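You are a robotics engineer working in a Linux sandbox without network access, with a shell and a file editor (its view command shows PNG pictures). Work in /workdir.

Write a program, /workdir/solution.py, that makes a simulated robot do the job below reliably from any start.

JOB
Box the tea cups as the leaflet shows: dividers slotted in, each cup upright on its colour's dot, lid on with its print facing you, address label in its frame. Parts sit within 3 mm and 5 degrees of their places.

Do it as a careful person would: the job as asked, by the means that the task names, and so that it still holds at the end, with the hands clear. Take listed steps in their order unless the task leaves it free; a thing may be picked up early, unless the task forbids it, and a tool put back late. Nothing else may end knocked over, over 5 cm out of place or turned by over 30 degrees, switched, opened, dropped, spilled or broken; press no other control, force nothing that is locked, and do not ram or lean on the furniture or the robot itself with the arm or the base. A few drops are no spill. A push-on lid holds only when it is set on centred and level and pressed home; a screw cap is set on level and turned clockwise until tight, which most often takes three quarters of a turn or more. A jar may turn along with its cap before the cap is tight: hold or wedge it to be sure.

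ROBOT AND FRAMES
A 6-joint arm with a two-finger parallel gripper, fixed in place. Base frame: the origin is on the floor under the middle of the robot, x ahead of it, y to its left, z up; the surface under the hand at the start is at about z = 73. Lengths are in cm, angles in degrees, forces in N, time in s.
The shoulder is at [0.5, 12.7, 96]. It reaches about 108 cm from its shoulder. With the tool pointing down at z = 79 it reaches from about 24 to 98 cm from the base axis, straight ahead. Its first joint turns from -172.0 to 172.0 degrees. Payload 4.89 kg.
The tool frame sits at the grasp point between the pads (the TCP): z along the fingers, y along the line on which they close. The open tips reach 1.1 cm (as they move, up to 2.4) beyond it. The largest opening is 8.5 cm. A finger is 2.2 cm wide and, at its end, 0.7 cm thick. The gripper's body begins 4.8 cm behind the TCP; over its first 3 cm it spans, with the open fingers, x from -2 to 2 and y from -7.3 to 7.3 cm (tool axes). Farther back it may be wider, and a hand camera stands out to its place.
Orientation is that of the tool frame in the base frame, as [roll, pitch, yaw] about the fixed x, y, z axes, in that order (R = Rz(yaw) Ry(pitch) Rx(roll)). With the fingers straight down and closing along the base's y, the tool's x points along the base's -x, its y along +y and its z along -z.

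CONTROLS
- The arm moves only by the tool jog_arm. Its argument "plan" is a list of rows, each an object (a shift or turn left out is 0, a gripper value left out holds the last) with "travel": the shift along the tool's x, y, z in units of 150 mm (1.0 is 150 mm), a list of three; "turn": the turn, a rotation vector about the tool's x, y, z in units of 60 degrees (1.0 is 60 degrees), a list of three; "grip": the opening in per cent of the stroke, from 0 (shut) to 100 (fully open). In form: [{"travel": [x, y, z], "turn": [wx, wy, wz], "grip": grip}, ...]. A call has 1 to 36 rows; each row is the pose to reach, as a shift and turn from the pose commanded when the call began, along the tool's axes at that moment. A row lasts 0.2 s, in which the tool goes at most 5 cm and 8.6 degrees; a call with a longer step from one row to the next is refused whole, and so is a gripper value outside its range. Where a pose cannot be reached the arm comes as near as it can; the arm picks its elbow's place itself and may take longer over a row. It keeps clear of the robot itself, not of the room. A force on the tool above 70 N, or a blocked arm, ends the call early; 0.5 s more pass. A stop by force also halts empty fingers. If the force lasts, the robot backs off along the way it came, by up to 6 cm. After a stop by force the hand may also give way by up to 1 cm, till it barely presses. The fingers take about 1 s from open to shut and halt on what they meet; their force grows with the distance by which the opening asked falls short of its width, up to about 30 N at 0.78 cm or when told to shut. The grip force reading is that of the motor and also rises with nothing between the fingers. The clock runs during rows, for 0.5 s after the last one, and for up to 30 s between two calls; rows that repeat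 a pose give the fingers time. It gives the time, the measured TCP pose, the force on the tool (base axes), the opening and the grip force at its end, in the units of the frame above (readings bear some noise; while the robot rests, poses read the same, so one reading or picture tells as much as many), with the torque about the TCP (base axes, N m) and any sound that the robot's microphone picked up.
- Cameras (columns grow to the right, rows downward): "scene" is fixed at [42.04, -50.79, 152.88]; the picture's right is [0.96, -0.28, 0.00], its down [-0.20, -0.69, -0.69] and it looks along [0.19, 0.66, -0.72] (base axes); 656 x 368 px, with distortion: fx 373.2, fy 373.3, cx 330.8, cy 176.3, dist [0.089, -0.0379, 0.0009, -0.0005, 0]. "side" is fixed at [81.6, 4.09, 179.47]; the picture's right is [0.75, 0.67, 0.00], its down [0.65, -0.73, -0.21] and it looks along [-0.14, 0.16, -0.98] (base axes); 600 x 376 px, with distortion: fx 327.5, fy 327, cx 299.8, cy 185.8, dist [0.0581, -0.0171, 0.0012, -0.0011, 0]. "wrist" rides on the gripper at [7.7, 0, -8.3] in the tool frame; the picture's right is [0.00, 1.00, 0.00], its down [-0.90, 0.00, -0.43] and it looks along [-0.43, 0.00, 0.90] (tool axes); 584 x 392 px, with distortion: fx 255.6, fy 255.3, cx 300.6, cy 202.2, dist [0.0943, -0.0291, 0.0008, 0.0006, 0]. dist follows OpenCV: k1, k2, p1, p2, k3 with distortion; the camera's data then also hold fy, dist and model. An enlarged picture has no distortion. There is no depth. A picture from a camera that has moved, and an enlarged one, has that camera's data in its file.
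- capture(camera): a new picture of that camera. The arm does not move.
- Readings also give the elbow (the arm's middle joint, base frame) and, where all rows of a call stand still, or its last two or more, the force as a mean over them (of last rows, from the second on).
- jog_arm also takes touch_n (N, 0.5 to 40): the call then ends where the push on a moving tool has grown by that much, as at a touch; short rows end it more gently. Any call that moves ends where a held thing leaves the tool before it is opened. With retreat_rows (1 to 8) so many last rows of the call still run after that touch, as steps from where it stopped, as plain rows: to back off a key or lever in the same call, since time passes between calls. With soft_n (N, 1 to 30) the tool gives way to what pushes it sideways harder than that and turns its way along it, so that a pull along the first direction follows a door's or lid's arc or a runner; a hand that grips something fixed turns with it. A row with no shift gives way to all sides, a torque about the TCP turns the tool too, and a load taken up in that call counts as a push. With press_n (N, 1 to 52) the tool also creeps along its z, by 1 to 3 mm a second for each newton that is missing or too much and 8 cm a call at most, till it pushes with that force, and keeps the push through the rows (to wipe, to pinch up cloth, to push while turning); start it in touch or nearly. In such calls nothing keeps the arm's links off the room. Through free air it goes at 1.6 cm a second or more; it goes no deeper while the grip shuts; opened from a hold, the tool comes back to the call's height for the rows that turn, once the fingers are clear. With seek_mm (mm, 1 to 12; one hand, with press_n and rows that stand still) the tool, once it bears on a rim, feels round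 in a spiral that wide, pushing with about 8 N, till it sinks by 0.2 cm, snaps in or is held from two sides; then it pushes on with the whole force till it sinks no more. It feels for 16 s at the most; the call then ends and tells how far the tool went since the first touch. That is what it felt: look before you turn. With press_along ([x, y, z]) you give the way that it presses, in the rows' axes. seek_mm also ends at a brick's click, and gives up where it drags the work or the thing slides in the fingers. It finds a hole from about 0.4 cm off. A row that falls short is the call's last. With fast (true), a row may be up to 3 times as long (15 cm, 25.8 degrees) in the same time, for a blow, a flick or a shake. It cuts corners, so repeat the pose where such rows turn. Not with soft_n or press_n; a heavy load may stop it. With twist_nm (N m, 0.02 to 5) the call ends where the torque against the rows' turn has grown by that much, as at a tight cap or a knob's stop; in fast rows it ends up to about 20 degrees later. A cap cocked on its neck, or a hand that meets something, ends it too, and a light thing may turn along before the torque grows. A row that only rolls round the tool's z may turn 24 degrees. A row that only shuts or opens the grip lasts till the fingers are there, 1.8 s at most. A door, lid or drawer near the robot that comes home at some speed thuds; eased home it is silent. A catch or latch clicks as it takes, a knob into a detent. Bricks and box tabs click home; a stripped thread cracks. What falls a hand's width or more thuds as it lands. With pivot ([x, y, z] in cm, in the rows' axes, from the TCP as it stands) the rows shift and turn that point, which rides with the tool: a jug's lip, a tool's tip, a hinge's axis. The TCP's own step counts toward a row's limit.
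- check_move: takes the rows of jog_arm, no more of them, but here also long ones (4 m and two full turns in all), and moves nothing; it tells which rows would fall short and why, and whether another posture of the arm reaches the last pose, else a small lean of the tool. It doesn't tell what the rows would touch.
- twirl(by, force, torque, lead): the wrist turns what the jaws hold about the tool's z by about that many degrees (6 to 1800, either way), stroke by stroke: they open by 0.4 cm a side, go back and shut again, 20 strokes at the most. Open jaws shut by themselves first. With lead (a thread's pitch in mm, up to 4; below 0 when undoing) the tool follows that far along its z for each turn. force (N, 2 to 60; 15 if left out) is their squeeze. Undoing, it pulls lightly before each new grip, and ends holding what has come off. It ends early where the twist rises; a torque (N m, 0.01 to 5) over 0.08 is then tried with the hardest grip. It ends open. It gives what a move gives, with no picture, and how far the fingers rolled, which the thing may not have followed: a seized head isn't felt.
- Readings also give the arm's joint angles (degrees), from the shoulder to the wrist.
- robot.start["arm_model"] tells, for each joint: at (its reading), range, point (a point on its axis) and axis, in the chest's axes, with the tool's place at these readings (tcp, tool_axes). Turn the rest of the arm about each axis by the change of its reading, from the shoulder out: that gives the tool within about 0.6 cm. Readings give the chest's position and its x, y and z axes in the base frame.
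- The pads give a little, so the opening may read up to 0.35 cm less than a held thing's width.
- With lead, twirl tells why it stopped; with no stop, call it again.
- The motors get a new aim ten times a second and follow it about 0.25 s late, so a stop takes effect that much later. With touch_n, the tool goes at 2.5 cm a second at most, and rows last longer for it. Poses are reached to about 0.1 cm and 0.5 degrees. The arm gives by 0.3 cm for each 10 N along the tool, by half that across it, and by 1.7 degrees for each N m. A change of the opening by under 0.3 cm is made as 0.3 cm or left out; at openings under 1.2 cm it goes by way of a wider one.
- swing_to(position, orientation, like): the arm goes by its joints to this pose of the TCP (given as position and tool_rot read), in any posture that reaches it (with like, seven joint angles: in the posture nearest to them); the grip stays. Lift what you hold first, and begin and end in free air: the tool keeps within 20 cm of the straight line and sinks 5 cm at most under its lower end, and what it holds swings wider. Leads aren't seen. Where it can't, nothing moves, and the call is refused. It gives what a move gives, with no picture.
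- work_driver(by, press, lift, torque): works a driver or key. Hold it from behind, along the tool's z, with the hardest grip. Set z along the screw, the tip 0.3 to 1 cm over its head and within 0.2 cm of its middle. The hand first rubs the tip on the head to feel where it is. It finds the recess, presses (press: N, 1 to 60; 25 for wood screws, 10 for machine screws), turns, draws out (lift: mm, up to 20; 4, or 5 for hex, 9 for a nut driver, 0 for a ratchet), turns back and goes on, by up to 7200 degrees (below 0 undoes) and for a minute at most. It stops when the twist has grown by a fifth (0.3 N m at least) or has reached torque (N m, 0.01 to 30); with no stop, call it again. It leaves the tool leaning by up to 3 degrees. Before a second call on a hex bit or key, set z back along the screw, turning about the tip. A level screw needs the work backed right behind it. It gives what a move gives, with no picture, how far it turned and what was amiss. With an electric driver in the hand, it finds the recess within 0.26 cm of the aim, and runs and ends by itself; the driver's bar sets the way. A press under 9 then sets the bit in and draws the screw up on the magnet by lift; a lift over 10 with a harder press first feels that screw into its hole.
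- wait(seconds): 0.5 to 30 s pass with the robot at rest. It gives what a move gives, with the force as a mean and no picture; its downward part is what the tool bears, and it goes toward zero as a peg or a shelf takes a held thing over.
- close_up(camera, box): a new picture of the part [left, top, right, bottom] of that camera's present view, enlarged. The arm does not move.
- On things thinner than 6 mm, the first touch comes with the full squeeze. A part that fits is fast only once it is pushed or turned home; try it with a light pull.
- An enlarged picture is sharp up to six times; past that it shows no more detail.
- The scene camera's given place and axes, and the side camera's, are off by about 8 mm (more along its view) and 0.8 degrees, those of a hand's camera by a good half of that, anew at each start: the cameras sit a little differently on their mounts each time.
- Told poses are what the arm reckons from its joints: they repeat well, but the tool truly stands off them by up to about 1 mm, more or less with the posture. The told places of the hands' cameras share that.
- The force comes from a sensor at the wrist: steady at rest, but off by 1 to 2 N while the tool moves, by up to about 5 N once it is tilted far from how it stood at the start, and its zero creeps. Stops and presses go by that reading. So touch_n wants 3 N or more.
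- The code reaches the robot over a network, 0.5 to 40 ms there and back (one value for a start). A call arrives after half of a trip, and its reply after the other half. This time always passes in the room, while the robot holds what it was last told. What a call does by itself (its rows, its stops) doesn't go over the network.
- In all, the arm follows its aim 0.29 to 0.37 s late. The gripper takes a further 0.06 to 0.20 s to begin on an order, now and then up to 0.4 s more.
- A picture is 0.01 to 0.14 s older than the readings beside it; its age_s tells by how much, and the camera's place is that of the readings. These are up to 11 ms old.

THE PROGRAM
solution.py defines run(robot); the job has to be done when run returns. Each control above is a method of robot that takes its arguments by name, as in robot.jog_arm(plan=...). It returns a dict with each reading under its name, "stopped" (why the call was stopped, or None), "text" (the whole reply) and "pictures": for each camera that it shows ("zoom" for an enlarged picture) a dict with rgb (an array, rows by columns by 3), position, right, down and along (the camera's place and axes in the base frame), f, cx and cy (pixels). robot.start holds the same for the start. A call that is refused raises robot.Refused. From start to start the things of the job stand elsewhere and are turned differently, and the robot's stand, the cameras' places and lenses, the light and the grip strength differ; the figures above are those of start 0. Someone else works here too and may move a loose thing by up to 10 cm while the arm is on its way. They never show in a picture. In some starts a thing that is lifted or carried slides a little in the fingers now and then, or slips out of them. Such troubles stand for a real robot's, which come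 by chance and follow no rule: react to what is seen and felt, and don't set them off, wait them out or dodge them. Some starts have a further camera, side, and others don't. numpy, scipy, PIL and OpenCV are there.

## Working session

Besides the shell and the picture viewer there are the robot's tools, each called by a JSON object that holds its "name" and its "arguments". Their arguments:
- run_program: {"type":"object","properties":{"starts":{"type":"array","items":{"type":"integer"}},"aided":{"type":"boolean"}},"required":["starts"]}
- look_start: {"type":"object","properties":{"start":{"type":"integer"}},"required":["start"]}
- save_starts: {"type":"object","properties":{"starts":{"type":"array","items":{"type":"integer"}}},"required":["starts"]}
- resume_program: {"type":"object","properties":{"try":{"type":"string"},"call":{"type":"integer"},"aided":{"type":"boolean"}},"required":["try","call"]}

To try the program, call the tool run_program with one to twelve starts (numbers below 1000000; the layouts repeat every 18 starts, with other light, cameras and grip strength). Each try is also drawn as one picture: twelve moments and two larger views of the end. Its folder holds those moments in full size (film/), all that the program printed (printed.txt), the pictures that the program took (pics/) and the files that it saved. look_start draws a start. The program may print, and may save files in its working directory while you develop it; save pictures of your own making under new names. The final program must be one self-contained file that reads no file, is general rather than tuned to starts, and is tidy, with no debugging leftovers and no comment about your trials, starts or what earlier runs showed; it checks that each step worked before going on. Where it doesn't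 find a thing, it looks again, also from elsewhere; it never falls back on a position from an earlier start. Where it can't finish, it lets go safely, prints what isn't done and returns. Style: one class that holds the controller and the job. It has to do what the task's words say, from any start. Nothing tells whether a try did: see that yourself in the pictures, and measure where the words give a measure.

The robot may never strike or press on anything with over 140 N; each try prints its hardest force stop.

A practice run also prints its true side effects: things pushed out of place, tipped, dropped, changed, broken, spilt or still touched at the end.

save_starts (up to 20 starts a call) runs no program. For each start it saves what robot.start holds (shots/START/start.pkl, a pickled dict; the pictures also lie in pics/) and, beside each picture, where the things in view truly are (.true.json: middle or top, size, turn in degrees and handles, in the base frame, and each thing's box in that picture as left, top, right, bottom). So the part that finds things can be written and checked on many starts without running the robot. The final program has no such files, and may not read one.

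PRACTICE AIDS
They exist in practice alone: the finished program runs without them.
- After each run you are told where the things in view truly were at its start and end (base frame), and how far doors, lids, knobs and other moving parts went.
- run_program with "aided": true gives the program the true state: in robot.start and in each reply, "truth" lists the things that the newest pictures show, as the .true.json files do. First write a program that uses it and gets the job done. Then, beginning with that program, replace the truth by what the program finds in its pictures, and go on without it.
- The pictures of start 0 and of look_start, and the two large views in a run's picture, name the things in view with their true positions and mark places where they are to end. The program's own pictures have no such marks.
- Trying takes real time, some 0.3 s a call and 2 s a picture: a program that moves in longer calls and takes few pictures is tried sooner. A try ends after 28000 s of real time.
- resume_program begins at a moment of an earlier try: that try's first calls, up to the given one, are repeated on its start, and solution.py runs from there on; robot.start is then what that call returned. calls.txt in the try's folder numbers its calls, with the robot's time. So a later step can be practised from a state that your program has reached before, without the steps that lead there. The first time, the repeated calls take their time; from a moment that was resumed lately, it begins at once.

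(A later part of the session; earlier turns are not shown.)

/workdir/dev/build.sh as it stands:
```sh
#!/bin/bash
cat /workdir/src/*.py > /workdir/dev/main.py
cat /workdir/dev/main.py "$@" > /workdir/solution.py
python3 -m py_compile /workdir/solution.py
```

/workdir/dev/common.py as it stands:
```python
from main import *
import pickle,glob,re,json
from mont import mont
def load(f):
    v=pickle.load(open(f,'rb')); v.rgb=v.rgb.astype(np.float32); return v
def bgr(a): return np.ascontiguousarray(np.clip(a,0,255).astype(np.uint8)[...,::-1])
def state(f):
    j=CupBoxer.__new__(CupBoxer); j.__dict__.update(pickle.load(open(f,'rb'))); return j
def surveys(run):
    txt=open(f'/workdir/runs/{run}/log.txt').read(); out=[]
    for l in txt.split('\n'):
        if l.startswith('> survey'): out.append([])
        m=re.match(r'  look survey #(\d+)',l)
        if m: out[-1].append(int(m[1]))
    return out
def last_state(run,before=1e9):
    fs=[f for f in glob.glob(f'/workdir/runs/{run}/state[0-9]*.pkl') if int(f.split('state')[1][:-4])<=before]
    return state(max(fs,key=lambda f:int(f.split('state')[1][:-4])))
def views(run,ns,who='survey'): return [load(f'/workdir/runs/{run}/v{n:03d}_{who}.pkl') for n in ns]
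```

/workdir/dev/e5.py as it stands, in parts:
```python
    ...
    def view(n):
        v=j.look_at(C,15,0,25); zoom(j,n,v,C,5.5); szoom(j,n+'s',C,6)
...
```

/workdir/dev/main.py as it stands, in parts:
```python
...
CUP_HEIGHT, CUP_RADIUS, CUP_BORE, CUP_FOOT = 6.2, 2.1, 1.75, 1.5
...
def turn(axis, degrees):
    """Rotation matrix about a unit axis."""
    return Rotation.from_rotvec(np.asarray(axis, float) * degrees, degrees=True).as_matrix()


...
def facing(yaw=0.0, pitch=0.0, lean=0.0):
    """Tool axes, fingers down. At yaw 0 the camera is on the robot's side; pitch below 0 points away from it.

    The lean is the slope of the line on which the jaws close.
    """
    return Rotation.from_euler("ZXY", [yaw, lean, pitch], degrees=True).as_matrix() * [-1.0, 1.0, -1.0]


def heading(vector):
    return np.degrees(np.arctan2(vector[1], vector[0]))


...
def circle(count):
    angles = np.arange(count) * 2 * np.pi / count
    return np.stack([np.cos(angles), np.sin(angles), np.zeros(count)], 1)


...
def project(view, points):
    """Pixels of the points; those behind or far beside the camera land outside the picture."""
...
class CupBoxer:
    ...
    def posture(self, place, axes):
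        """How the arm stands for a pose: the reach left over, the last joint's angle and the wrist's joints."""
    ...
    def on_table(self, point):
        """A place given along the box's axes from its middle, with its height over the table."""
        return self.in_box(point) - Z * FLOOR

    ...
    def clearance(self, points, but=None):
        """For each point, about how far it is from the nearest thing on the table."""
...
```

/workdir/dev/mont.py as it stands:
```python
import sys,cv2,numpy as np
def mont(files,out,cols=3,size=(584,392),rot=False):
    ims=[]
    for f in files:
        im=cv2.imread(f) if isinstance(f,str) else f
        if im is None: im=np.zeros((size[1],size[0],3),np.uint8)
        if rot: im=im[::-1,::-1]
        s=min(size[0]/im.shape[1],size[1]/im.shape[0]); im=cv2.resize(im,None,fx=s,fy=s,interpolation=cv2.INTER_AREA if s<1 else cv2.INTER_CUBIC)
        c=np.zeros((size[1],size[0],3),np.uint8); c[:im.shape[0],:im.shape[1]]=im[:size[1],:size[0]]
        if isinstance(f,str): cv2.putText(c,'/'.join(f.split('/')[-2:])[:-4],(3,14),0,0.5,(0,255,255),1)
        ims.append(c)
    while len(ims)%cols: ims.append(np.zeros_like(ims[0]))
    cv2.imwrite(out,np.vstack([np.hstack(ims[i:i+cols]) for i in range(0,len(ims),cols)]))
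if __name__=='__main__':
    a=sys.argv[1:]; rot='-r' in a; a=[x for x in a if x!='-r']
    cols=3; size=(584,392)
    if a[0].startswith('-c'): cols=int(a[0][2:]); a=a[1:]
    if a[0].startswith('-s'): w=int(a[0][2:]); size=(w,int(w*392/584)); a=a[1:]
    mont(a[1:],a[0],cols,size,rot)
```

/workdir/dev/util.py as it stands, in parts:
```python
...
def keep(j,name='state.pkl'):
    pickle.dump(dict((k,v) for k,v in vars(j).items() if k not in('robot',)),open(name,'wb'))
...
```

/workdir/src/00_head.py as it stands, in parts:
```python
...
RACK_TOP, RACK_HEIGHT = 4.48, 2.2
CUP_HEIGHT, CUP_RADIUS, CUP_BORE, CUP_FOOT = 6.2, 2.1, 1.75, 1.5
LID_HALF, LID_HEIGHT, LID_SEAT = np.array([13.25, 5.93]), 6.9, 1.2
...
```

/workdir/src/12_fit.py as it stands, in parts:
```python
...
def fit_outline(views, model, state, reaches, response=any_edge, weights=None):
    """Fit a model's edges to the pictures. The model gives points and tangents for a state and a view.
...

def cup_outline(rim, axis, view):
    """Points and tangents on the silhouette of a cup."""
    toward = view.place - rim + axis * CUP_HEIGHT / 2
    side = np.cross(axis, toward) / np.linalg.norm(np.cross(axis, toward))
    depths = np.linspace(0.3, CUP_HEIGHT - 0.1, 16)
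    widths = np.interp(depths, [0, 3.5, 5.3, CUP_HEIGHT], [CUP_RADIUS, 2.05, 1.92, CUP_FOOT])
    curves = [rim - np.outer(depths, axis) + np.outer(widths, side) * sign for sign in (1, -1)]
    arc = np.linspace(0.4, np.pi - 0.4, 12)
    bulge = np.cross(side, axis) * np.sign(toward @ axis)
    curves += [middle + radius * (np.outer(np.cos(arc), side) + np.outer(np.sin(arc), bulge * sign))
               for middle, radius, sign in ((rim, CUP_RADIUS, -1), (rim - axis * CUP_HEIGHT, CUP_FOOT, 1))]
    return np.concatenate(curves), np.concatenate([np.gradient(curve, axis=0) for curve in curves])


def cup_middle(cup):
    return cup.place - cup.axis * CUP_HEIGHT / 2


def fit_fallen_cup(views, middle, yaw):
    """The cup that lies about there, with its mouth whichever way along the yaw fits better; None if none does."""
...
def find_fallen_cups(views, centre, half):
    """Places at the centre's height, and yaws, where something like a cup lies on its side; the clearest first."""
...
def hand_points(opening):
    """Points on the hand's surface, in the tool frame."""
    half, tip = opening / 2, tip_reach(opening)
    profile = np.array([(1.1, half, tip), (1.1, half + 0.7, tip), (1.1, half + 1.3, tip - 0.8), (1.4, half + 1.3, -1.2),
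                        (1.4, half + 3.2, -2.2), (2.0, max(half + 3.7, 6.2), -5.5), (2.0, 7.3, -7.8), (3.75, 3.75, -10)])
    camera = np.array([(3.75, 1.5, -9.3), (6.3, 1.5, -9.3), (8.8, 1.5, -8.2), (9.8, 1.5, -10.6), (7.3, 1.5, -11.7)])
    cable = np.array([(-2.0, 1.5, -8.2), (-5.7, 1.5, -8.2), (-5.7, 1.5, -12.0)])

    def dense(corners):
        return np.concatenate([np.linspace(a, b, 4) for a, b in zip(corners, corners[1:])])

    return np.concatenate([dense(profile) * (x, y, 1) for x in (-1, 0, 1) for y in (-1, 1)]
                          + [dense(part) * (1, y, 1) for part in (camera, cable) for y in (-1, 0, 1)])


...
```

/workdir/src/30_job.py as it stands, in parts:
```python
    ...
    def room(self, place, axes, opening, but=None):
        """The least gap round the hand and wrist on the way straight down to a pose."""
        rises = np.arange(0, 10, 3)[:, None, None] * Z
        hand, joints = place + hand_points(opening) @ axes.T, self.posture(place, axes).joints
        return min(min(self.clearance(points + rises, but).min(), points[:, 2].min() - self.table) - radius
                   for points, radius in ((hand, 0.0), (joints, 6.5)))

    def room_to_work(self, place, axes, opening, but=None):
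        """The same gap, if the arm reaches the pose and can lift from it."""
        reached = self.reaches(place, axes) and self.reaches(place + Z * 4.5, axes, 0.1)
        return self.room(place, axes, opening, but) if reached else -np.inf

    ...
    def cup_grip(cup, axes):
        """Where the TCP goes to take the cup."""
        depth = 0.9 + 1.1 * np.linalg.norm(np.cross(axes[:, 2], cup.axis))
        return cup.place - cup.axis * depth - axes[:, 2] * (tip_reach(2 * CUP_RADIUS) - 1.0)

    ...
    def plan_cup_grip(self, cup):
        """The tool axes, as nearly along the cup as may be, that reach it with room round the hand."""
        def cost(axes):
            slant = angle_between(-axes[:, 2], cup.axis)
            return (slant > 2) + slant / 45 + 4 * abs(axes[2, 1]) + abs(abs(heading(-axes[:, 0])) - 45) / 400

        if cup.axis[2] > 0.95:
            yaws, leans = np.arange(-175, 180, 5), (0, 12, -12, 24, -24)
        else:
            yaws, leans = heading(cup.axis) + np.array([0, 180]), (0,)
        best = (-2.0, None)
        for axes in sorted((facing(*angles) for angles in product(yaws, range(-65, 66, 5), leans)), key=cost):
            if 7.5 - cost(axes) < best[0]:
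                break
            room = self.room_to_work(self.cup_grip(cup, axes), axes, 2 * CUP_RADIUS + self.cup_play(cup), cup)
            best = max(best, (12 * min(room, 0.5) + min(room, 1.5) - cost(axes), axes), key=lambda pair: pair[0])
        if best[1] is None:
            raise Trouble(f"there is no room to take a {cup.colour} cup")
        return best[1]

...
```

View /workdir/v/m.png

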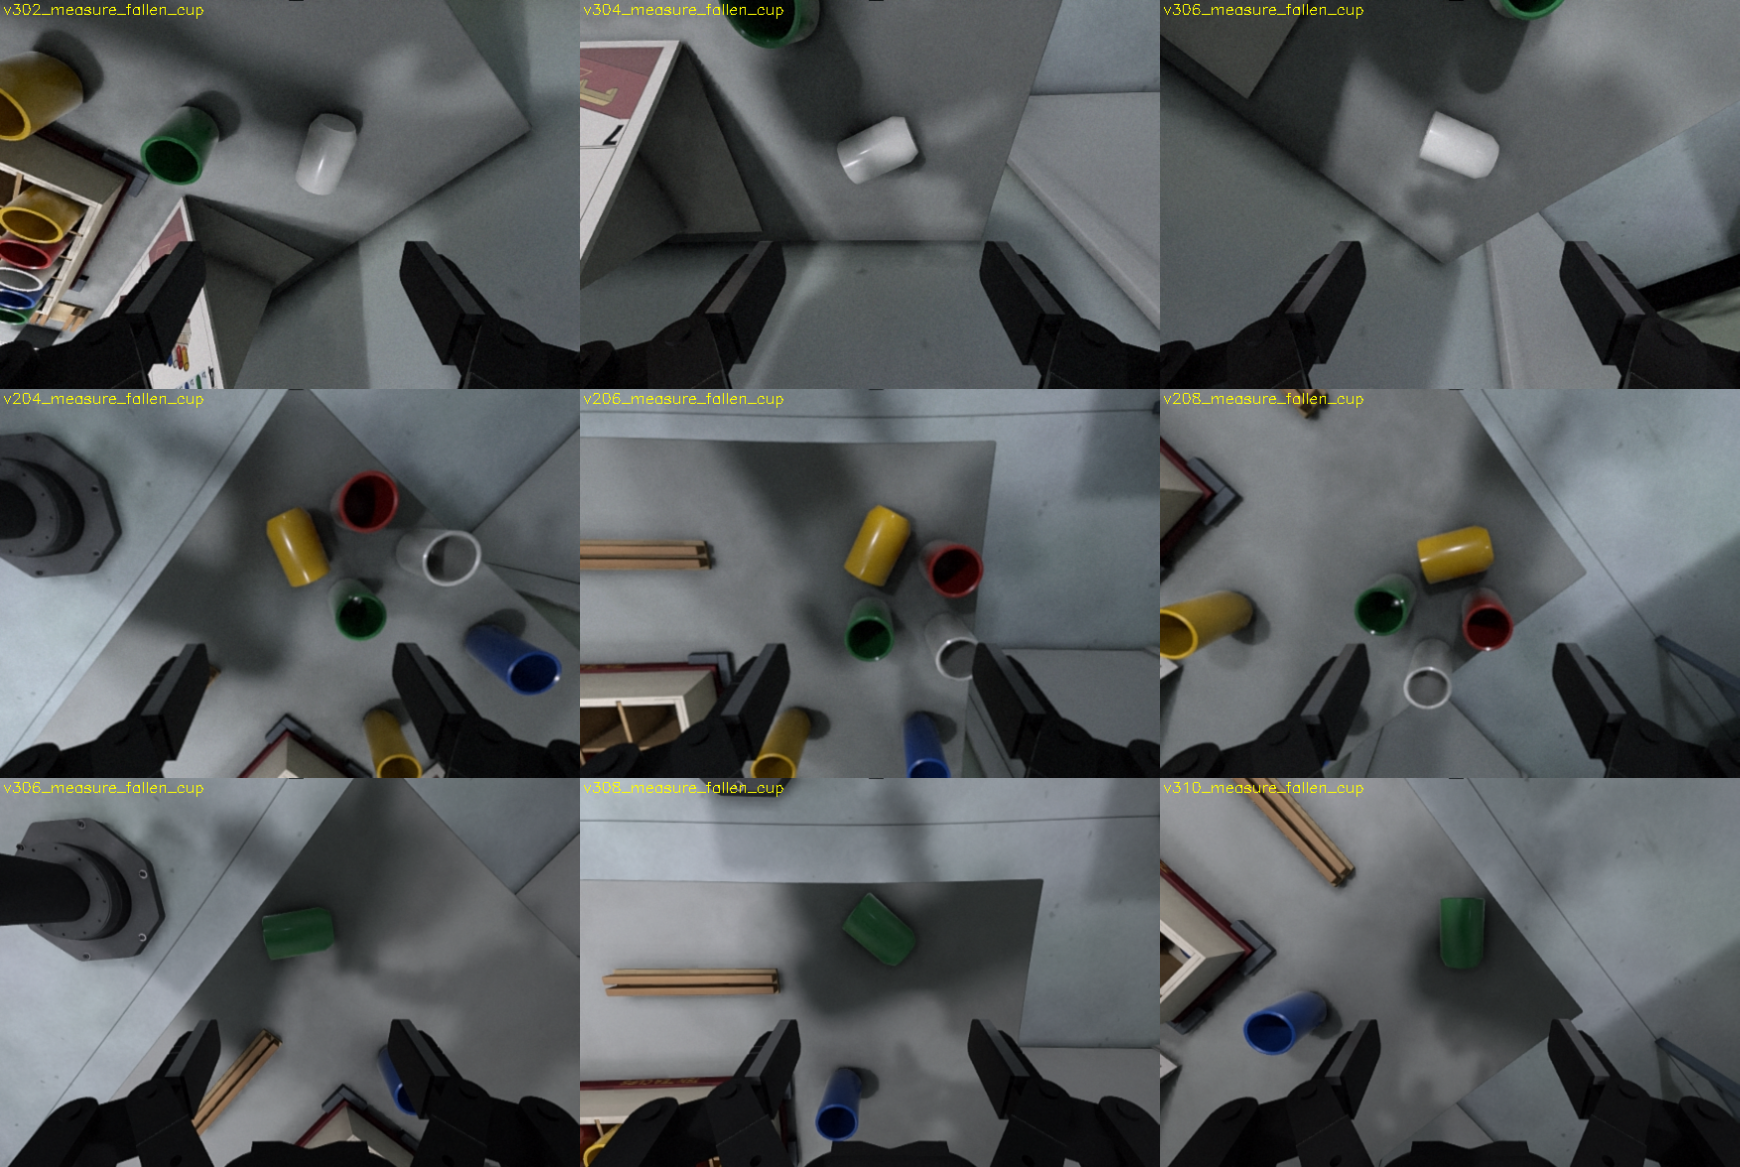

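```bash
cd /workdir && for f in runs/01[78]*/log.txt runs/022*/log.txt; do grep -B3 -H 'held thing left' $f | grep '    #' | tail -n 40 | grep 'held thing left' -B1 | cut -c1-150 | sed 's/runs\///; s/log.txt//'; done | head -60; grep -H '!!' runs/022*/printed.txt | cut -c1-120
```

```text
017_start12/:    #198 t 311.4 20  [69.07, 50.55, 88.33] [179.8, -0.3, -134.8] F [0.1, 0.1, 0.1] M [-0.02, 0.02, 0.0] o 0.89 1.2 stopped in
017_start5/-    #37 t 61.1 3  [49.96, 33.06, 78.1] [-179.9, -0.1, -90.3] F [0.52, 0.34, 0.58] M [-0.06, 0.0, 0.06] o 0.29 38.1 
017_start5/:    #39 t 62.9 4  [49.93, 33.03, 80.6] [-179.9, -0.1, -90.4] F [-0.1, 0.0, -0.6] M [-0.01, -0.03, 0.0] o 0.0 34.7 stopped in r
017_start8/-    #92 t 156.5 4  [96.0, -14.76, 80.68] [179.9, 0.1, 90.0] F [0.2, -0.4, -0.9] M [0.06, 0.0, 0.01] o 0.36 0.0 
017_start8/:    #93 t 157.1 22  [96.02, -14.76, 82.94] [179.7, 0.1, 90.0] F [-0.2, -0.3, -0.2] M [0.05, -0.03, 0.0] o 0.0 29.6 stopped in 
017_start8/:    #273 t 416.4 12  [85.47, 33.28, 88.27] [179.9, 0.0, 135.1] F [-0.1, -0.1, -0.6] M [0.0, -0.01, 0.04] o 0.0 9.8 stopped in 
018_start0/:    #279 t 528.4 19  [88.81, 45.75, 87.36] [-179.9, 10.0, -135.2] F [1.4, 0.2, 0.0] M [-0.01, 0.22, 0.02] o 1.09 1.1 stopped i
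018_start12/-    #180 t 375.6 3  [62.96, 55.99, 79.59] [179.8, 0.2, -134.7] F [-0.28, -0.32, 0.31] M [0.12, -0.01, 0.01] o 4.08 28.9 
018_start12/:    #181 t 377.7 36  [62.97, 55.91, 87.3] [179.9, 0.2, -134.7] F [0.4, -0.7, -0.1] M [0.1, 0.06, -0.02] o 0.0 11.8 stopped in
018_start15/-    #85 t 179.6 3  [82.07, -4.79, 78.14] [179.9, 0.2, 89.9] F [-1.41, 0.57, 0.07] M [-0.09, 0.05, 0.01] o 0.29 21.5 
018_start15/:    #86 t 181.2 36  [82.08, -4.74, 83.34] [179.7, 0.2, 89.9] F [0.0, 0.4, -0.4] M [-0.08, 0.02, -0.01] o 0.0 21.5 stopped in 
018_start4/-    #106 t 226.7 3  [77.59, -4.8, 78.12] [-179.5, -0.1, 90.4] F [-1.4, 0.4, -0.05] M [-0.05, 0.13, -0.11] o 0.32 36.7 
018_start4/:    #107 t 228.3 36  [77.54, -4.77, 83.7] [-179.8, -0.1, 90.6] F [0.3, 0.5, -0.2] M [-0.06, 0.06, 0.0] o 0.0 34.2 stopped in r
018_start4/-    #282 t 589.2 3  [64.04, 47.3, 79.46] [-179.7, 0.0, 135.0] F [1.08, 0.32, 0.59] M [-0.07, 0.16, 0.0] o 4.08 41.6 
018_start4/:    #283 t 591.2 36  [64.0, 47.28, 86.45] [-179.7, 0.0, 135.0] F [1.1, 0.7, -0.6] M [-0.1, 0.16, -0.01] o 0.0 4.7 stopped in r
022_start0/-    #77 t 129.0 3  [67.61, -9.73, 78.11] [-179.9, 0.2, 90.2] F [0.32, -0.07, -0.17] M [-0.01, 0.09, -0.03] o 0.29 24.7 
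022_start0/:    #78 t 130.3 30  [67.61, -9.73, 82.09] [180.0, 0.2, 90.3] F [0.6, 0.6, -0.9] M [-0.07, 0.08, -0.01] o 0.0 23.6 stopped in r
022_start12/-    #125 t 262.6 3  [69.8, 52.37, 79.45] [-180.0, 0.1, -140.1] F [0.25, -0.43, 0.3] M [0.1, 0.02, 0.0] o 4.05 28.9 
022_start12/:    #126 t 264.0 36  [69.82, 52.37, 83.65] [-180.0, 0.1, -140.1] F [-0.3, 0.1, -0.6] M [-0.02, -0.04, -0.02] o 0.0 12.4 stopp
022_start15/-    #146 t 306.1 3  [60.39, 25.98, 79.56] [179.9, -0.1, 134.9] F [0.51, 0.48, 0.26] M [-0.12, 0.09, 0.01] o 4.16 26.8 
022_start15/:    #147 t 308.1 36  [60.4, 25.99, 86.49] [179.8, 0.0, 134.9] F [0.1, 0.6, -0.8] M [-0.11, 0.02, -0.01] o 1.93 1.2 stopped in
022_start5/-    #164 t 342.0 3  [62.51, 55.08, 79.41] [179.8, 0.1, 135.1] F [-0.38, -0.16, 0.84] M [0.01, -0.05, 0.01] o 4.03 42.1 
022_start5/:    #165 t 343.6 36  [62.47, 55.1, 84.09] [179.7, 0.1, 135.1] F [-0.2, 0.2, 0.2] M [-0.03, -0.03, 0.0] o 0.03 0.9 stopped in r
runs/022_start0/printed.txt:!! slot_divider #79 a divider slipped out of the fingers
runs/022_start0/printed.txt:!! not home divider_is_home #82
runs/022_start0/printed.txt:!! not home label_is_home #430
runs/022_start0/printed.txt:!! take_label #446 the label was not found
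runs/022_start0/printed.txt:!! not home label_is_home #449
runs/022_start0/printed.txt:!! take_label #479 the label was not found
runs/022_start0/printed.txt:!! not home label_is_home #482
runs/022_start0/printed.txt:!! take_label #498 the label was not found
runs/022_start0/printed.txt:!! not home label_is_home #501
runs/022_start0/printed.txt:!! take_label #531 the label was not found
runs/022_start0/printed.txt:!! not home label_is_home #534
runs/022_start11/printed.txt:!! take_cup #170 a red cup is not where it was seen
runs/022_start11/printed.txt:!! not home cup_is_home #174
runs/022_start11/printed.txt:!! close_lid #316 a move ended early: the arm fell short
runs/022_start12/printed.txt:!! put_cup #127 a green cup slipped out of the fingers
runs/022_start12/printed.txt:!! not home cup_is_home #131
runs/022_start12/printed.txt:!! close_lid #341 a move ended early: the arm fell short
runs/022_start12/printed.txt:!! not home label_is_home #372
runs/022_start12/printed.txt:!! take_label #388 the label was not found
runs/022_start12/printed.txt:!! not home label_is_home #391
runs/022_start12/printed.txt:!! take_label #421 the label was not found
runs/022_start12/printed.txt:!! not home label_is_home #424
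runs/022_start12/printed.txt:!! take_label #440 the label was not found
runs/022_start12/printed.txt:!! not home label_is_home #443
runs/022_start12/printed.txt:!! take_label #473 the label was not found
runs/022_start12/printed.txt:!! not home label_is_home #476
runs/022_start15/printed.txt:!! take_cup #119 a green cup is not where it was seen
runs/022_start15/printed.txt:!! not home cup_is_home #123
runs/022_start15/printed.txt:!! put_cup #148 a green cup slipped out of the fingers
runs/022_start15/printed.txt:!! not home cup_is_home #152
runs/022_start15/printed.txt:!! not home cup_is_home #237
runs/022_start15/printed.txt:!! take_cup #337 the jaws missed a yellow cup
runs/022_start15/printed.txt:!! not home cup_is_home #341
runs/022_start15/printed.txt:!! plan_cup_grip #357 there is no room to take a yellow cup
runs/022_start15/printed.txt:!! not home cup_is_home #361
runs/022_start15/printed.txt:!! plan_cup_grip #391 there is no room to take a yellow cup
runs/022_start15/printed.txt:!! not home cup_is_home #395
runs/022_start15/printed.txt:!! plan_cup_grip #411 there is no room to take a yellow cup
runs/022_start15/printed.txt:!! not home cup_is_home #415
runs/022_start15/printed.txt:!! plan_cup_grip #445 there is no room to take a yellow cup
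runs/022_start15/printed.txt:!! not home cup_is_home #449
runs/022_start5/printed.txt:!! put_cup #166 a red cup slipped out of the fingers
runs/022_start5/printed.txt:!! not home cup_is_home #170
runs/022_start5/printed.txt:!! take_cup #275 the jaws missed a blue cup
runs/022_start5/printed.txt:!! not home cup_is_home #279
runs/022_start6/printed.txt:!! not home label_is_home #306
runs/022_start6/printed.txt:!! take_label #322 the label was not found
runs/022_start6/printed.txt:!! not home label_is_home #325
runs/022_start6/printed.txt:!! take_label #355 the label was not found
runs/022_start6/printed.txt:!! not home label_is_home #358
runs/022_start6/printed.txt:!! take_label #374 the label was not found
runs/022_start6/printed.txt:!! not home label_is_home #377
runs/022_start6/printed.txt:!! take_label #407 the label was not found
runs/022_start6/printed.txt:!! not home label_is_home #410
```

```bash
cd /workdir && python3 - <<'EOF'
p='src/12_fit.py'; s=open(p).read()
s=s.replace('''    profile = np.array([(1.1, half, tip), (1.1, half + 0.7, tip), (1.1, half + 1.3, tip - 0.8), (1.4, half + 1.3, -1.2),
                        (1.4, half + 3.2, -2.2), (2.0, max(half + 3.7, 6.2), -5.5), (2.0, 7.3, -7.8), (3.75, 3.75, -10)])
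''','''    profile = np.array([(3.75, 0, -10), (2.0, 0, -7.8), (2.0, 0, -4.8), (2.0, half + 0.4, -1.8), (1.1, half, -1.6),
                        (1.1, half, tip), (1.1, half + 0.7, tip), (1.1, half + 1.3, tip - 0.8), (1.4, half + 1.3, -1.2),
                        (1.4, half + 3.2, -2.2), (2.0, max(half + 3.7, 6.2), -5.5), (2.0, 7.3, -7.8), (3.75, 3.75, -10)])
''')
s=s.replace("[np.linspace(a, b, 4) for a, b in zip(corners, corners[1:])]","[np.linspace(a, b, 4)[:-1] for a, b in zip(corners, corners[1:])] + [corners[-1:]]")
open(p,'w').write(s)
EOF
dev/build.sh; cat > dev/h3.py <<'EOF'
from common import *
ims=[]
for run,ns,mid,yaw in (('026_start0',(302,304,306),(91.0,40.2),-63),('027_start12',(204,206,208),(68.8,52.5),-25),('028_start4',(306,308,310),(59.7,42.1),-130)):
    j=last_state(run); V=views(run,ns,'measure_fallen_cup')
    def pose(state):
        axis = turn(Z, state[3]) @ turn(Y, state[4]) @ X
        return state[:3] + axis * CUP_HEIGHT / 2, axis
    for w in ([0.05, 0.05, 0.3, 0.003, 0.02],[0.05,0.05,20,0.003,2]):
        for way in (yaw,yaw+180):
            st,sh=fit_outline(V, lambda state, view: cup_outline(*pose(state), view), [*mid,j.table+2.1, way, 0],(0.8, 0.4, 0.2), any_edge,w)
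            print(run,w[2],way,st.round(2),round(sh,2))
            if way==yaw and w[2]>1: keep=st
    for v in V:
        c=project(v,keep[:3]); M=np.array([[6,0,290-6*c[0]],[0,6,200-6*c[1]]]); im=cv2.warpAffine(bgr(v.rgb*1.3),M,(580,400),flags=cv2.INTER_CUBIC)
        for p in project(v,cup_outline(*pose(keep),v)[0]): cv2.circle(im,tuple((M@[*p,1]).astype(int)),2,(255,0,255),-1)
        ims.append(im)
mont(ims,'/workdir/v/m.png',3,(480,330))
EOF
cd dev; python3 h3.py
```

```text
026_start0 0.3 -63 [ 90.92  40.3   75.1  -64.03  -2.92] 0.61
026_start0 0.3 117 [9.0890e+01 4.0120e+01 7.5530e+01 1.1594e+02 6.0000e-02] 0.51
026_start0 20 -63 [ 90.94  40.27  75.05 -62.74  -0.  ] 0.56
026_start0 20 117 [ 90.9   40.13  75.5  115.89  -0.  ] 0.54
027_start12 0.3 -25 [ 68.7   52.59  75.41 -25.03   2.2 ] 0.61
027_start12 0.3 155 [ 68.78  52.55  75.84 151.64  -2.47] 0.48
027_start12 20 -25 [ 68.77  52.55  75.06 -24.51   0.  ] 0.41
027_start12 20 155 [ 69.    52.57  75.06 156.05  -0.  ] 0.45
028_start4 0.3 -130 [  59.63   42.07   75.7  -130.46   -3.36] 0.59
028_start4 0.3 50 [59.57 42.02 75.23 47.3   3.09] 0.48
028_start4 20 -130 [  59.71   42.18   75.11 -129.73   -0.  ] 0.49
028_start4 20 50 [59.58 42.01 75.11 47.95  0.  ] 0.41
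```

View /workdir/v/m.png

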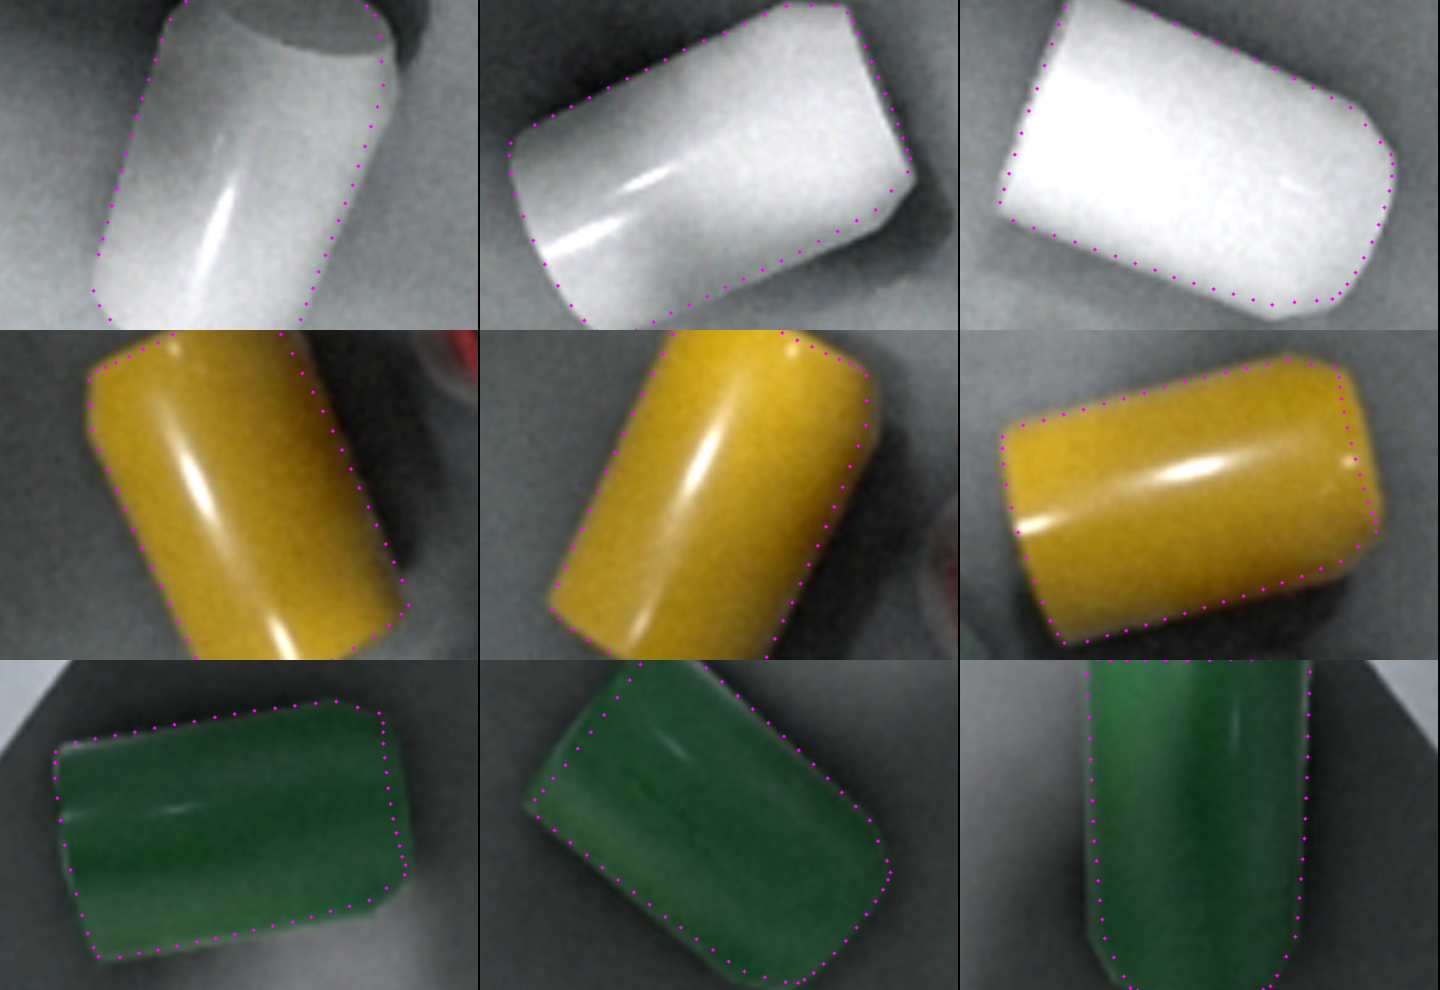

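```bash
cd /workdir/dev && cat > h4.py <<'EOF'
from common import *
def outl(rim, axis, view, q):
    Rt,Rm,d1,Rf,H=q
    toward = view.place - rim + axis * H / 2
    side = np.cross(axis, toward) / np.linalg.norm(np.cross(axis, toward))
    depths = np.concatenate([np.linspace(0.3, d1-0.15, 12),np.linspace(d1+0.15,H-0.15,4)])
    widths = np.interp(depths, [0, d1, H], [Rt, Rm, Rf])
    curves = [rim - np.outer(depths, axis) + np.outer(widths, side) * sign for sign in (1, -1)]
    arc = np.linspace(0.4, np.pi - 0.4, 12)
    bulge = np.cross(side, axis) * np.sign(toward @ axis)
    curves += [middle + radius * (np.outer(np.cos(arc), side) + np.outer(np.sin(arc), bulge * sign))
               for middle, radius, sign in ((rim, Rt, -1), (rim - axis * H, Rf, 1))]
    return np.concatenate(curves), np.concatenate([np.gradient(curve, axis=0) for curve in curves])
for run,ns,mid,yaw in (('026_start0',(302,304,306),(91.0,40.2),-63),('027_start12',(204,206,208),(68.8,52.5),-25),('028_start4',(306,308,310),(59.7,42.1),-130)):
    j=last_state(run); V=views(run,ns,'measure_fallen_cup')
    def pose(state):
        axis = turn(Z, state[3]) @ turn(Y, state[4]) @ X
        return state[:3] + axis * CUP_HEIGHT / 2, axis
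    st,sh=fit_outline(V, lambda state, view: outl(*pose(state), view,state[5:]), [*mid,j.table+2.1, yaw, 0,2.1,2.1,5.3,1.55,6.2],(0.8, 0.4, 0.2,0.15), any_edge,[0.05,0.05,20,0.003,0.5]+[0.05]*5)
    print(run,st.round(2).tolist(),round(sh,2))
    v=V[0]; rim,axis=pose(st); toward=v.place-rim; side=np.cross(axis,toward); side/=np.linalg.norm(side); print(np.cross(side,axis)@toward, toward@axis)
EOF
python3 h4.py
```

```text
026_start0 [91.01, 40.26, 75.05, -64.23, -0.02, 2.1, 2.11, 5.33, 1.67, 6.21] 0.94
21.07570468187637 -14.151166753316405
027_start12 [68.82, 52.58, 75.06, -26.18, 0.01, 2.12, 2.14, 5.29, 1.2, 6.35] 0.8
23.76714153437735 -5.459550883021177
028_start4 [59.6, 41.92, 75.11, -131.07, -0.0, 2.13, 2.13, 6.08, 0.77, 6.67] 0.65
25.05811314456785 -3.6553783468594854
```

```bash
cd /workdir && python3 - <<'EOF'
p='src/12_fit.py'; s=open(p).read()
a=s.index('def cup_outline('); b=s.index('def cup_middle(')
s=s[:a]+'''def cup_outline(rim, axis, view):
    """Points and tangents on the silhouette of a cup."""
    side = np.cross(axis, view.place - rim)
    side /= np.linalg.norm(side)
    arc = np.linspace(0.3, np.pi - 0.3, 14)
    profiles = [(np.linspace(0.2, CUP_WAIST - 0.1, 12), np.full(12, CUP_RADIUS)),
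                np.linspace((CUP_WAIST, CUP_RADIUS), (CUP_HEIGHT, CUP_FOOT), 6)[1:-1].T]
    curves = [rim - np.outer(depths, axis) + np.outer(widths, side) * sign for depths, widths in profiles for sign in (1, -1)]
    for end, radius, out in ((rim, CUP_RADIUS, axis), (rim - axis * CUP_HEIGHT, CUP_FOOT, -axis)):
        bulge = np.cross(axis, side) * np.sign((view.place - end) @ out)
        curves.append(end + radius * (np.outer(np.cos(arc), side) + np.outer(np.sin(arc), bulge)))
    return np.concatenate(curves), np.concatenate([np.gradient(curve, axis=0) for curve in curves])


'''+s[b:]
open(p,'w').write(s)
p='src/00_head.py'; s=open(p).read()
s=s.replace('CUP_HEIGHT, CUP_RADIUS, CUP_BORE, CUP_FOOT = 6.2, 2.1, 1.75, 1.5','CUP_HEIGHT, CUP_WAIST, CUP_RADIUS, CUP_BORE, CUP_FOOT = 6.2, 5.3, 2.1, 1.75, 1.66'); open(p,'w').write(s)
EOF
dev/build.sh; cd dev; python3 h3.py; cat > h5.py <<'EOF'
from common import *
for run in ('026_start0','027_start12','028_start4'):
    j=last_state(run)
    for ns in surveys(run)[:2]:
        V=views(run,ns); 
        for place,yaw,sc in find_fallen_cups(V,j.on_table([-2,0,CUP_RADIUS]),np.array([31,46]))[:6]:
            c=fit_fallen_cup(V,place,yaw); print(run,place.round(1),round(sc,2),round(j.clearance(place-Z*0.5),1),c and (cup_middle(c).round(2),c.axis.round(2),c.colour,round(c.share,2)))
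EOF
python3 h5.py
```

```text
026_start0 0.3 -63 [ 90.99  40.27  75.08 -64.48  -0.88] 0.89
026_start0 0.3 117 [ 90.99  40.12  75.28 116.24  -1.54] 0.58
026_start0 20 -63 [ 91.    40.27  75.05 -64.19  -0.  ] 0.88
026_start0 20 117 [ 91.07  40.11  75.05 115.81  -0.  ] 0.48
027_start12 0.3 -25 [ 68.82  52.57  75.17 -26.22  -1.26] 0.76
027_start12 0.3 155 [ 69.07  52.45  75.21 153.52  11.03] 0.58
027_start12 20 -25 [ 68.81  52.58  75.06 -26.15  -0.  ] 0.7
027_start12 20 155 [ 68.94  52.53  75.06 154.14   0.  ] 0.51
028_start4 0.3 -130 [  59.73   42.1    75.19 -131.08    0.34] 0.73
028_start4 0.3 50 [59.64 42.   75.1  49.28  3.13] 0.54
028_start4 20 -130 [  59.73   42.11   75.11 -131.13    0.  ] 0.7
028_start4 20 50 [59.67 42.03 75.11 49.01  0.  ] 0.5
026_start0 [91.2 40.2 75. ] 1.04 -1.5 (array([91.01, 40.28, 75.  ]), array([ 0.46, -0.88, -0.04]), 'white', np.float64(0.82))
026_start0 [54.5 37.2 75. ] 0.96 -1.4 None
026_start0 [ 69.6 -11.3  75. ] 0.86 0.9 None
026_start0 [70.1  2.4 75. ] 0.83 -3.7 None
026_start0 [ 78.6 -11.4  75. ] 0.82 0.9 (array([ 78.8 , -12.21,  74.5 ]), array([0.  , 1.  , 0.01]), 'white', np.float64(0.63))
026_start0 [ 74.3 -11.3  75. ] 0.81 1.1 None
026_start0 [91.2 40.2 75. ] 1.05 -1.5 (array([91.01, 40.28, 75.  ]), array([ 0.45, -0.89, -0.03]), 'white', np.float64(0.88))
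026_start0 [54.5 37.2 75. ] 0.99 -1.4 None
026_start0 [ 69.6 -11.3  75. ] 0.88 0.9 None
026_start0 [70.1  2.4 75. ] 0.83 -3.7 None
026_start0 [ 74.1 -11.3  75. ] 0.82 0.9 None
027_start12 [69.  52.5 75.1] 1.12 -1.8 (array([68.91, 52.58, 74.81]), array([ 0.91, -0.42, -0.03]), 'yellow', np.float64(0.63))
027_start12 [89.4 -1.4 75.1] 0.91 0.9 None
027_start12 [92.6 -1.5 75.1] 0.91 -0.2 (array([92.53, -2.12, 74.43]), array([-0.03,  1.  ,  0.08]), 'white', np.float64(0.68))
027_start12 [ 72.  -10.5  75.1] 0.85 -2.5 None
027_start12 [ 90.9 -14.   75.1] 0.85 -2.1 (array([ 90.61, -13.82,  75.26]), array([0.99, 0.01, 0.14]), 'white', np.float64(0.52))
027_start12 [84.6 -1.4 75.1] 0.82 0.9 None
027_start12 [68.9 52.5 75.1] 1.12 -1.8 (array([68.92, 52.61, 74.71]), array([ 0.91, -0.42, -0.03]), 'yellow', np.float64(0.68))
027_start12 [89.4 -1.4 75.1] 0.91 0.9 None
027_start12 [93.6 -1.4 75.1] 0.9 0.9 (array([93.77, -1.86, 75.06]), array([0.  , 1.  , 0.07]), 'yellow', np.float64(0.52))
027_start12 [84.6 -1.4 75.1] 0.87 0.9 None
027_start12 [ 72.  -10.5  75.1] 0.84 -2.5 None
027_start12 [ 90.9 -14.   75.1] 0.83 -2.1 None
028_start4 [59.7 42.1 75.1] 1.0 12.0 (array([59.75, 42.11, 74.91]), array([-0.66, -0.75, -0.03]), 'green', np.float64(0.74))
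028_start4 [88.7 -6.1 75.1] 0.99 0.9 None
028_start4 [84.3 -6.2 75.1] 0.87 1.1 None
028_start4 [79.7 -6.4 75.1] 0.85 0.9 (array([79.78, -6.87, 74.35]), array([ 0.02, -1.  , -0.08]), 'white', np.float64(0.52))
```

```bash
cd /workdir && python3 - <<'EOF'
p='src/30_job.py'; s=open(p).read()
s=s.replace('''        if cup.axis[2] > 0.95:
            yaws, leans = np.arange(-175, 180, 5), (0, 12, -12, 24, -24)
        else:
            yaws, leans = heading(cup.axis) + np.array([0, 180]), (0,)
''','''        if cup.axis[2] > 0.95:
            yaws, leans = np.arange(-175, 180, 5), (0, 12, -12, 24, -24)
        else:
            yaws, leans = heading(cup.axis) + np.array([0, 180]), range(-24, 25, 4)
''')
open(p,'w').write(s)
EOF
dev/build.sh; cd dev; cat > h6.py <<'EOF'
from common import *
import time
for run,ns in (('026_start0',(302,304,306)),('027_start12',(204,206,208)),('028_start4',(306,308,310))):
    j=last_state(run,ns[0]); c=[c for c in j.cups if c.axis[2]<0.9][0]; V=views(run,ns,'measure_fallen_cup')
    n=fit_fallen_cup(V,cup_middle(c),heading(c.axis)); c.place,c.axis=n.place,n.axis
    try:
        a=j.plan_cup_grip(c); g=j.cup_grip(c,a); print(run,Rotation.from_matrix(a*[-1,1,-1]).as_euler('ZXY',degrees=True).round(),j.room_to_work(g,a,6,c),j.posture(g,a).spare)
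    except Trouble as e: print(run,e)
    for lean in range(-24,25,8):
        print(lean,[ (yaw,p,round(j.room(j.cup_grip(c,a),a,6,c),1).item(),round(j.posture(j.cup_grip(c,a),a).spare,1).item(),round(j.posture(j.cup_grip(c,a),a).roll)) for yaw in (0,180) for p in (-20,0,20) for a in [facing(heading(c.axis)+yaw,p,lean)]])
EOF
python3 h6.py
```

```text
026_start0 [-64.   8.  10.] 0.7920562575490067 1.8558949759127614
-24 [(0, -20, -0.3, -12.4, 87), (0, 0, -3.8, -12.9, 83), (0, 20, -5.9, -13.0, 78), (180, -20, -1.0, 7.3, -106), (180, 0, 0.0, 8.2, -99), (180, 20, -0.3, 7.1, -94)]
-16 [(0, -20, 0.2, -8.7, 86), (0, 0, -0.8, -9.1, 82), (0, 20, -2.9, -9.3, 77), (180, -20, -0.6, 4.5, -106), (180, 0, 0.5, 5.3, -99), (180, 20, 0.2, 4.5, -94)]
-8 [(0, -20, 0.6, -5.2, 86), (0, 0, 1.0, -5.2, 81), (0, 20, -0.2, -5.6, 76), (180, -20, -2.4, 1.4, -106), (180, 0, 1.0, 2.0, -99), (180, 20, 0.6, 1.5, -94)]
0 [(0, -20, 1.1, -1.7, 86), (0, 0, 1.5, -1.5, 81), (0, 20, -1.5, -2.1, 75), (180, -20, -1.5, -2.1, -105), (180, 0, 1.5, -1.5, -99), (180, 20, 1.1, -1.7, -94)]
8 [(0, -20, 0.6, 1.5, 86), (0, 0, 1.0, 2.0, 81), (0, 20, -2.4, 1.4, 74), (180, -20, -0.2, -5.6, -104), (180, 0, 1.0, -5.2, -99), (180, 20, 0.6, -5.2, -94)]
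16 [(0, -20, 0.2, 4.5, 86), (0, 0, 0.5, 5.3, 81), (0, 20, -0.1, 4.5, 74), (180, -20, -2.9, -9.3, -103), (180, 0, -0.8, -9.1, -98), (180, 20, 0.2, -8.7, -94)]
24 [(0, -20, -0.3, 7.1, 86), (0, 0, 0.0, 8.2, 81), (0, 20, -0.3, 7.3, 74), (180, -20, -5.9, -13.0, -102), (180, 0, -3.8, -12.9, -97), (180, 20, -0.3, -12.4, -93)]
027_start12 [-26.  12.  25.] 0.3485754675003969 9.214160609860997
-24 [(0, -20, -2.0, 4.0, 63), (0, 0, -1.3, -0.1, 62), (0, 20, -0.6, -3.9, 58), (180, -20, -0.2, 14.7, -137), (180, 0, 0.1, 19.3, -126), (180, 20, -0.2, 21.4, -119)]
-16 [(0, -20, -1.9, 7.2, 62), (0, 0, -1.3, 3.4, 60), (0, 20, -0.1, -0.6, 55), (180, -20, 0.2, 12.0, -135), (180, 0, 0.2, 16.6, -126), (180, 20, -0.1, 19.1, -120)]
-8 [(0, -20, -1.8, 10.4, 61), (0, 0, -1.3, 6.9, 58), (0, 20, -0.1, 2.7, 52), (180, -20, 0.2, 9.1, -133), (180, 0, -0.3, 13.5, -125), (180, 20, -0.8, 16.4, -120)]
0 [(0, -20, -1.5, 13.5, 60), (0, 0, -0.9, 10.3, 56), (0, 20, -0.0, 5.9, 49), (180, -20, -0.0, 5.9, -131), (180, 0, -0.9, 10.3, -124), (180, 20, -1.5, 13.5, -120)]
8 [(0, -20, -0.8, 16.4, 60), (0, 0, -0.3, 13.5, 55), (0, 20, 0.2, 9.1, 47), (180, -20, -0.1, 2.7, -128), (180, 0, -1.3, 6.9, -122), (180, 20, -1.8, 10.4, -119)]
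16 [(0, -20, -0.1, 19.1, 60), (0, 0, 0.2, 16.6, 54), (0, 20, 0.2, 12.0, 45), (180, -20, -0.1, -0.6, -125), (180, 0, -1.3, 3.4, -120), (180, 20, -1.9, 7.2, -118)]
24 [(0, -20, -0.2, 21.4, 61), (0, 0, 0.1, 19.3, 54), (0, 20, -0.2, 14.7, 43), (180, -20, -0.6, -3.9, -122), (180, 0, -1.3, -0.1, -118), (180, 20, -2.0, 4.0, -117)]
028_start4 [ 49.   0. -50.] 0.8962669108697128 41.12187340581631
-24 [(0, -20, -0.3, 13.4, 146), (0, 0, 0.1, 22.7, 147), (0, 20, -0.3, 31.7, 151), (180, -20, -0.3, 34.8, -25), (180, 0, 0.1, 27.0, -15), (180, 20, -0.3, 17.7, -5)]
-16 [(0, -20, 0.2, 14.6, 151), (0, 0, 0.5, 23.8, 151), (0, 20, 0.2, 32.7, 153), (180, -20, 0.2, 34.8, -24), (180, 0, 0.5, 26.7, -17), (180, 20, 0.2, 17.5, -9)]
-8 [(0, -20, 0.7, 15.5, 156), (0, 0, 1.0, 24.8, 154), (0, 20, 0.7, 33.5, 155), (180, -20, 0.7, 34.6, -24), (180, 0, 1.0, 26.3, -20), (180, 20, 0.7, 17.0, -14)]
0 [(0, -20, 1.2, 16.4, 161), (0, 0, 1.5, 25.7, 157), (0, 20, 1.2, 34.1, 156), (180, -20, 1.2, 34.1, -24), (180, 0, 1.5, 25.7, -23), (180, 20, 1.2, 16.4, -19)]
8 [(0, -20, 0.7, 17.0, 166), (0, 0, 1.0, 26.3, 160), (0, 20, 0.7, 34.6, 156), (180, -20, 0.7, 33.5, -25), (180, 0, 1.0, 24.8, -26), (180, 20, 0.7, 15.5, -24)]
16 [(0, -20, 0.2, 17.5, 171), (0, 0, 0.5, 26.7, 163), (0, 20, 0.2, 34.8, 156), (180, -20, 0.2, 32.7, -27), (180, 0, 0.5, 23.8, -29), (180, 20, 0.2, 14.6, -29)]
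24 [(0, -20, -0.3, 17.7, 175), (0, 0, 0.1, 27.0, 165), (0, 20, -0.3, 34.8, 155), (180, -20, -0.3, 31.7, -29), (180, 0, 0.1, 22.7, -33), (180, 20, -0.3, 13.4, -34)]
```

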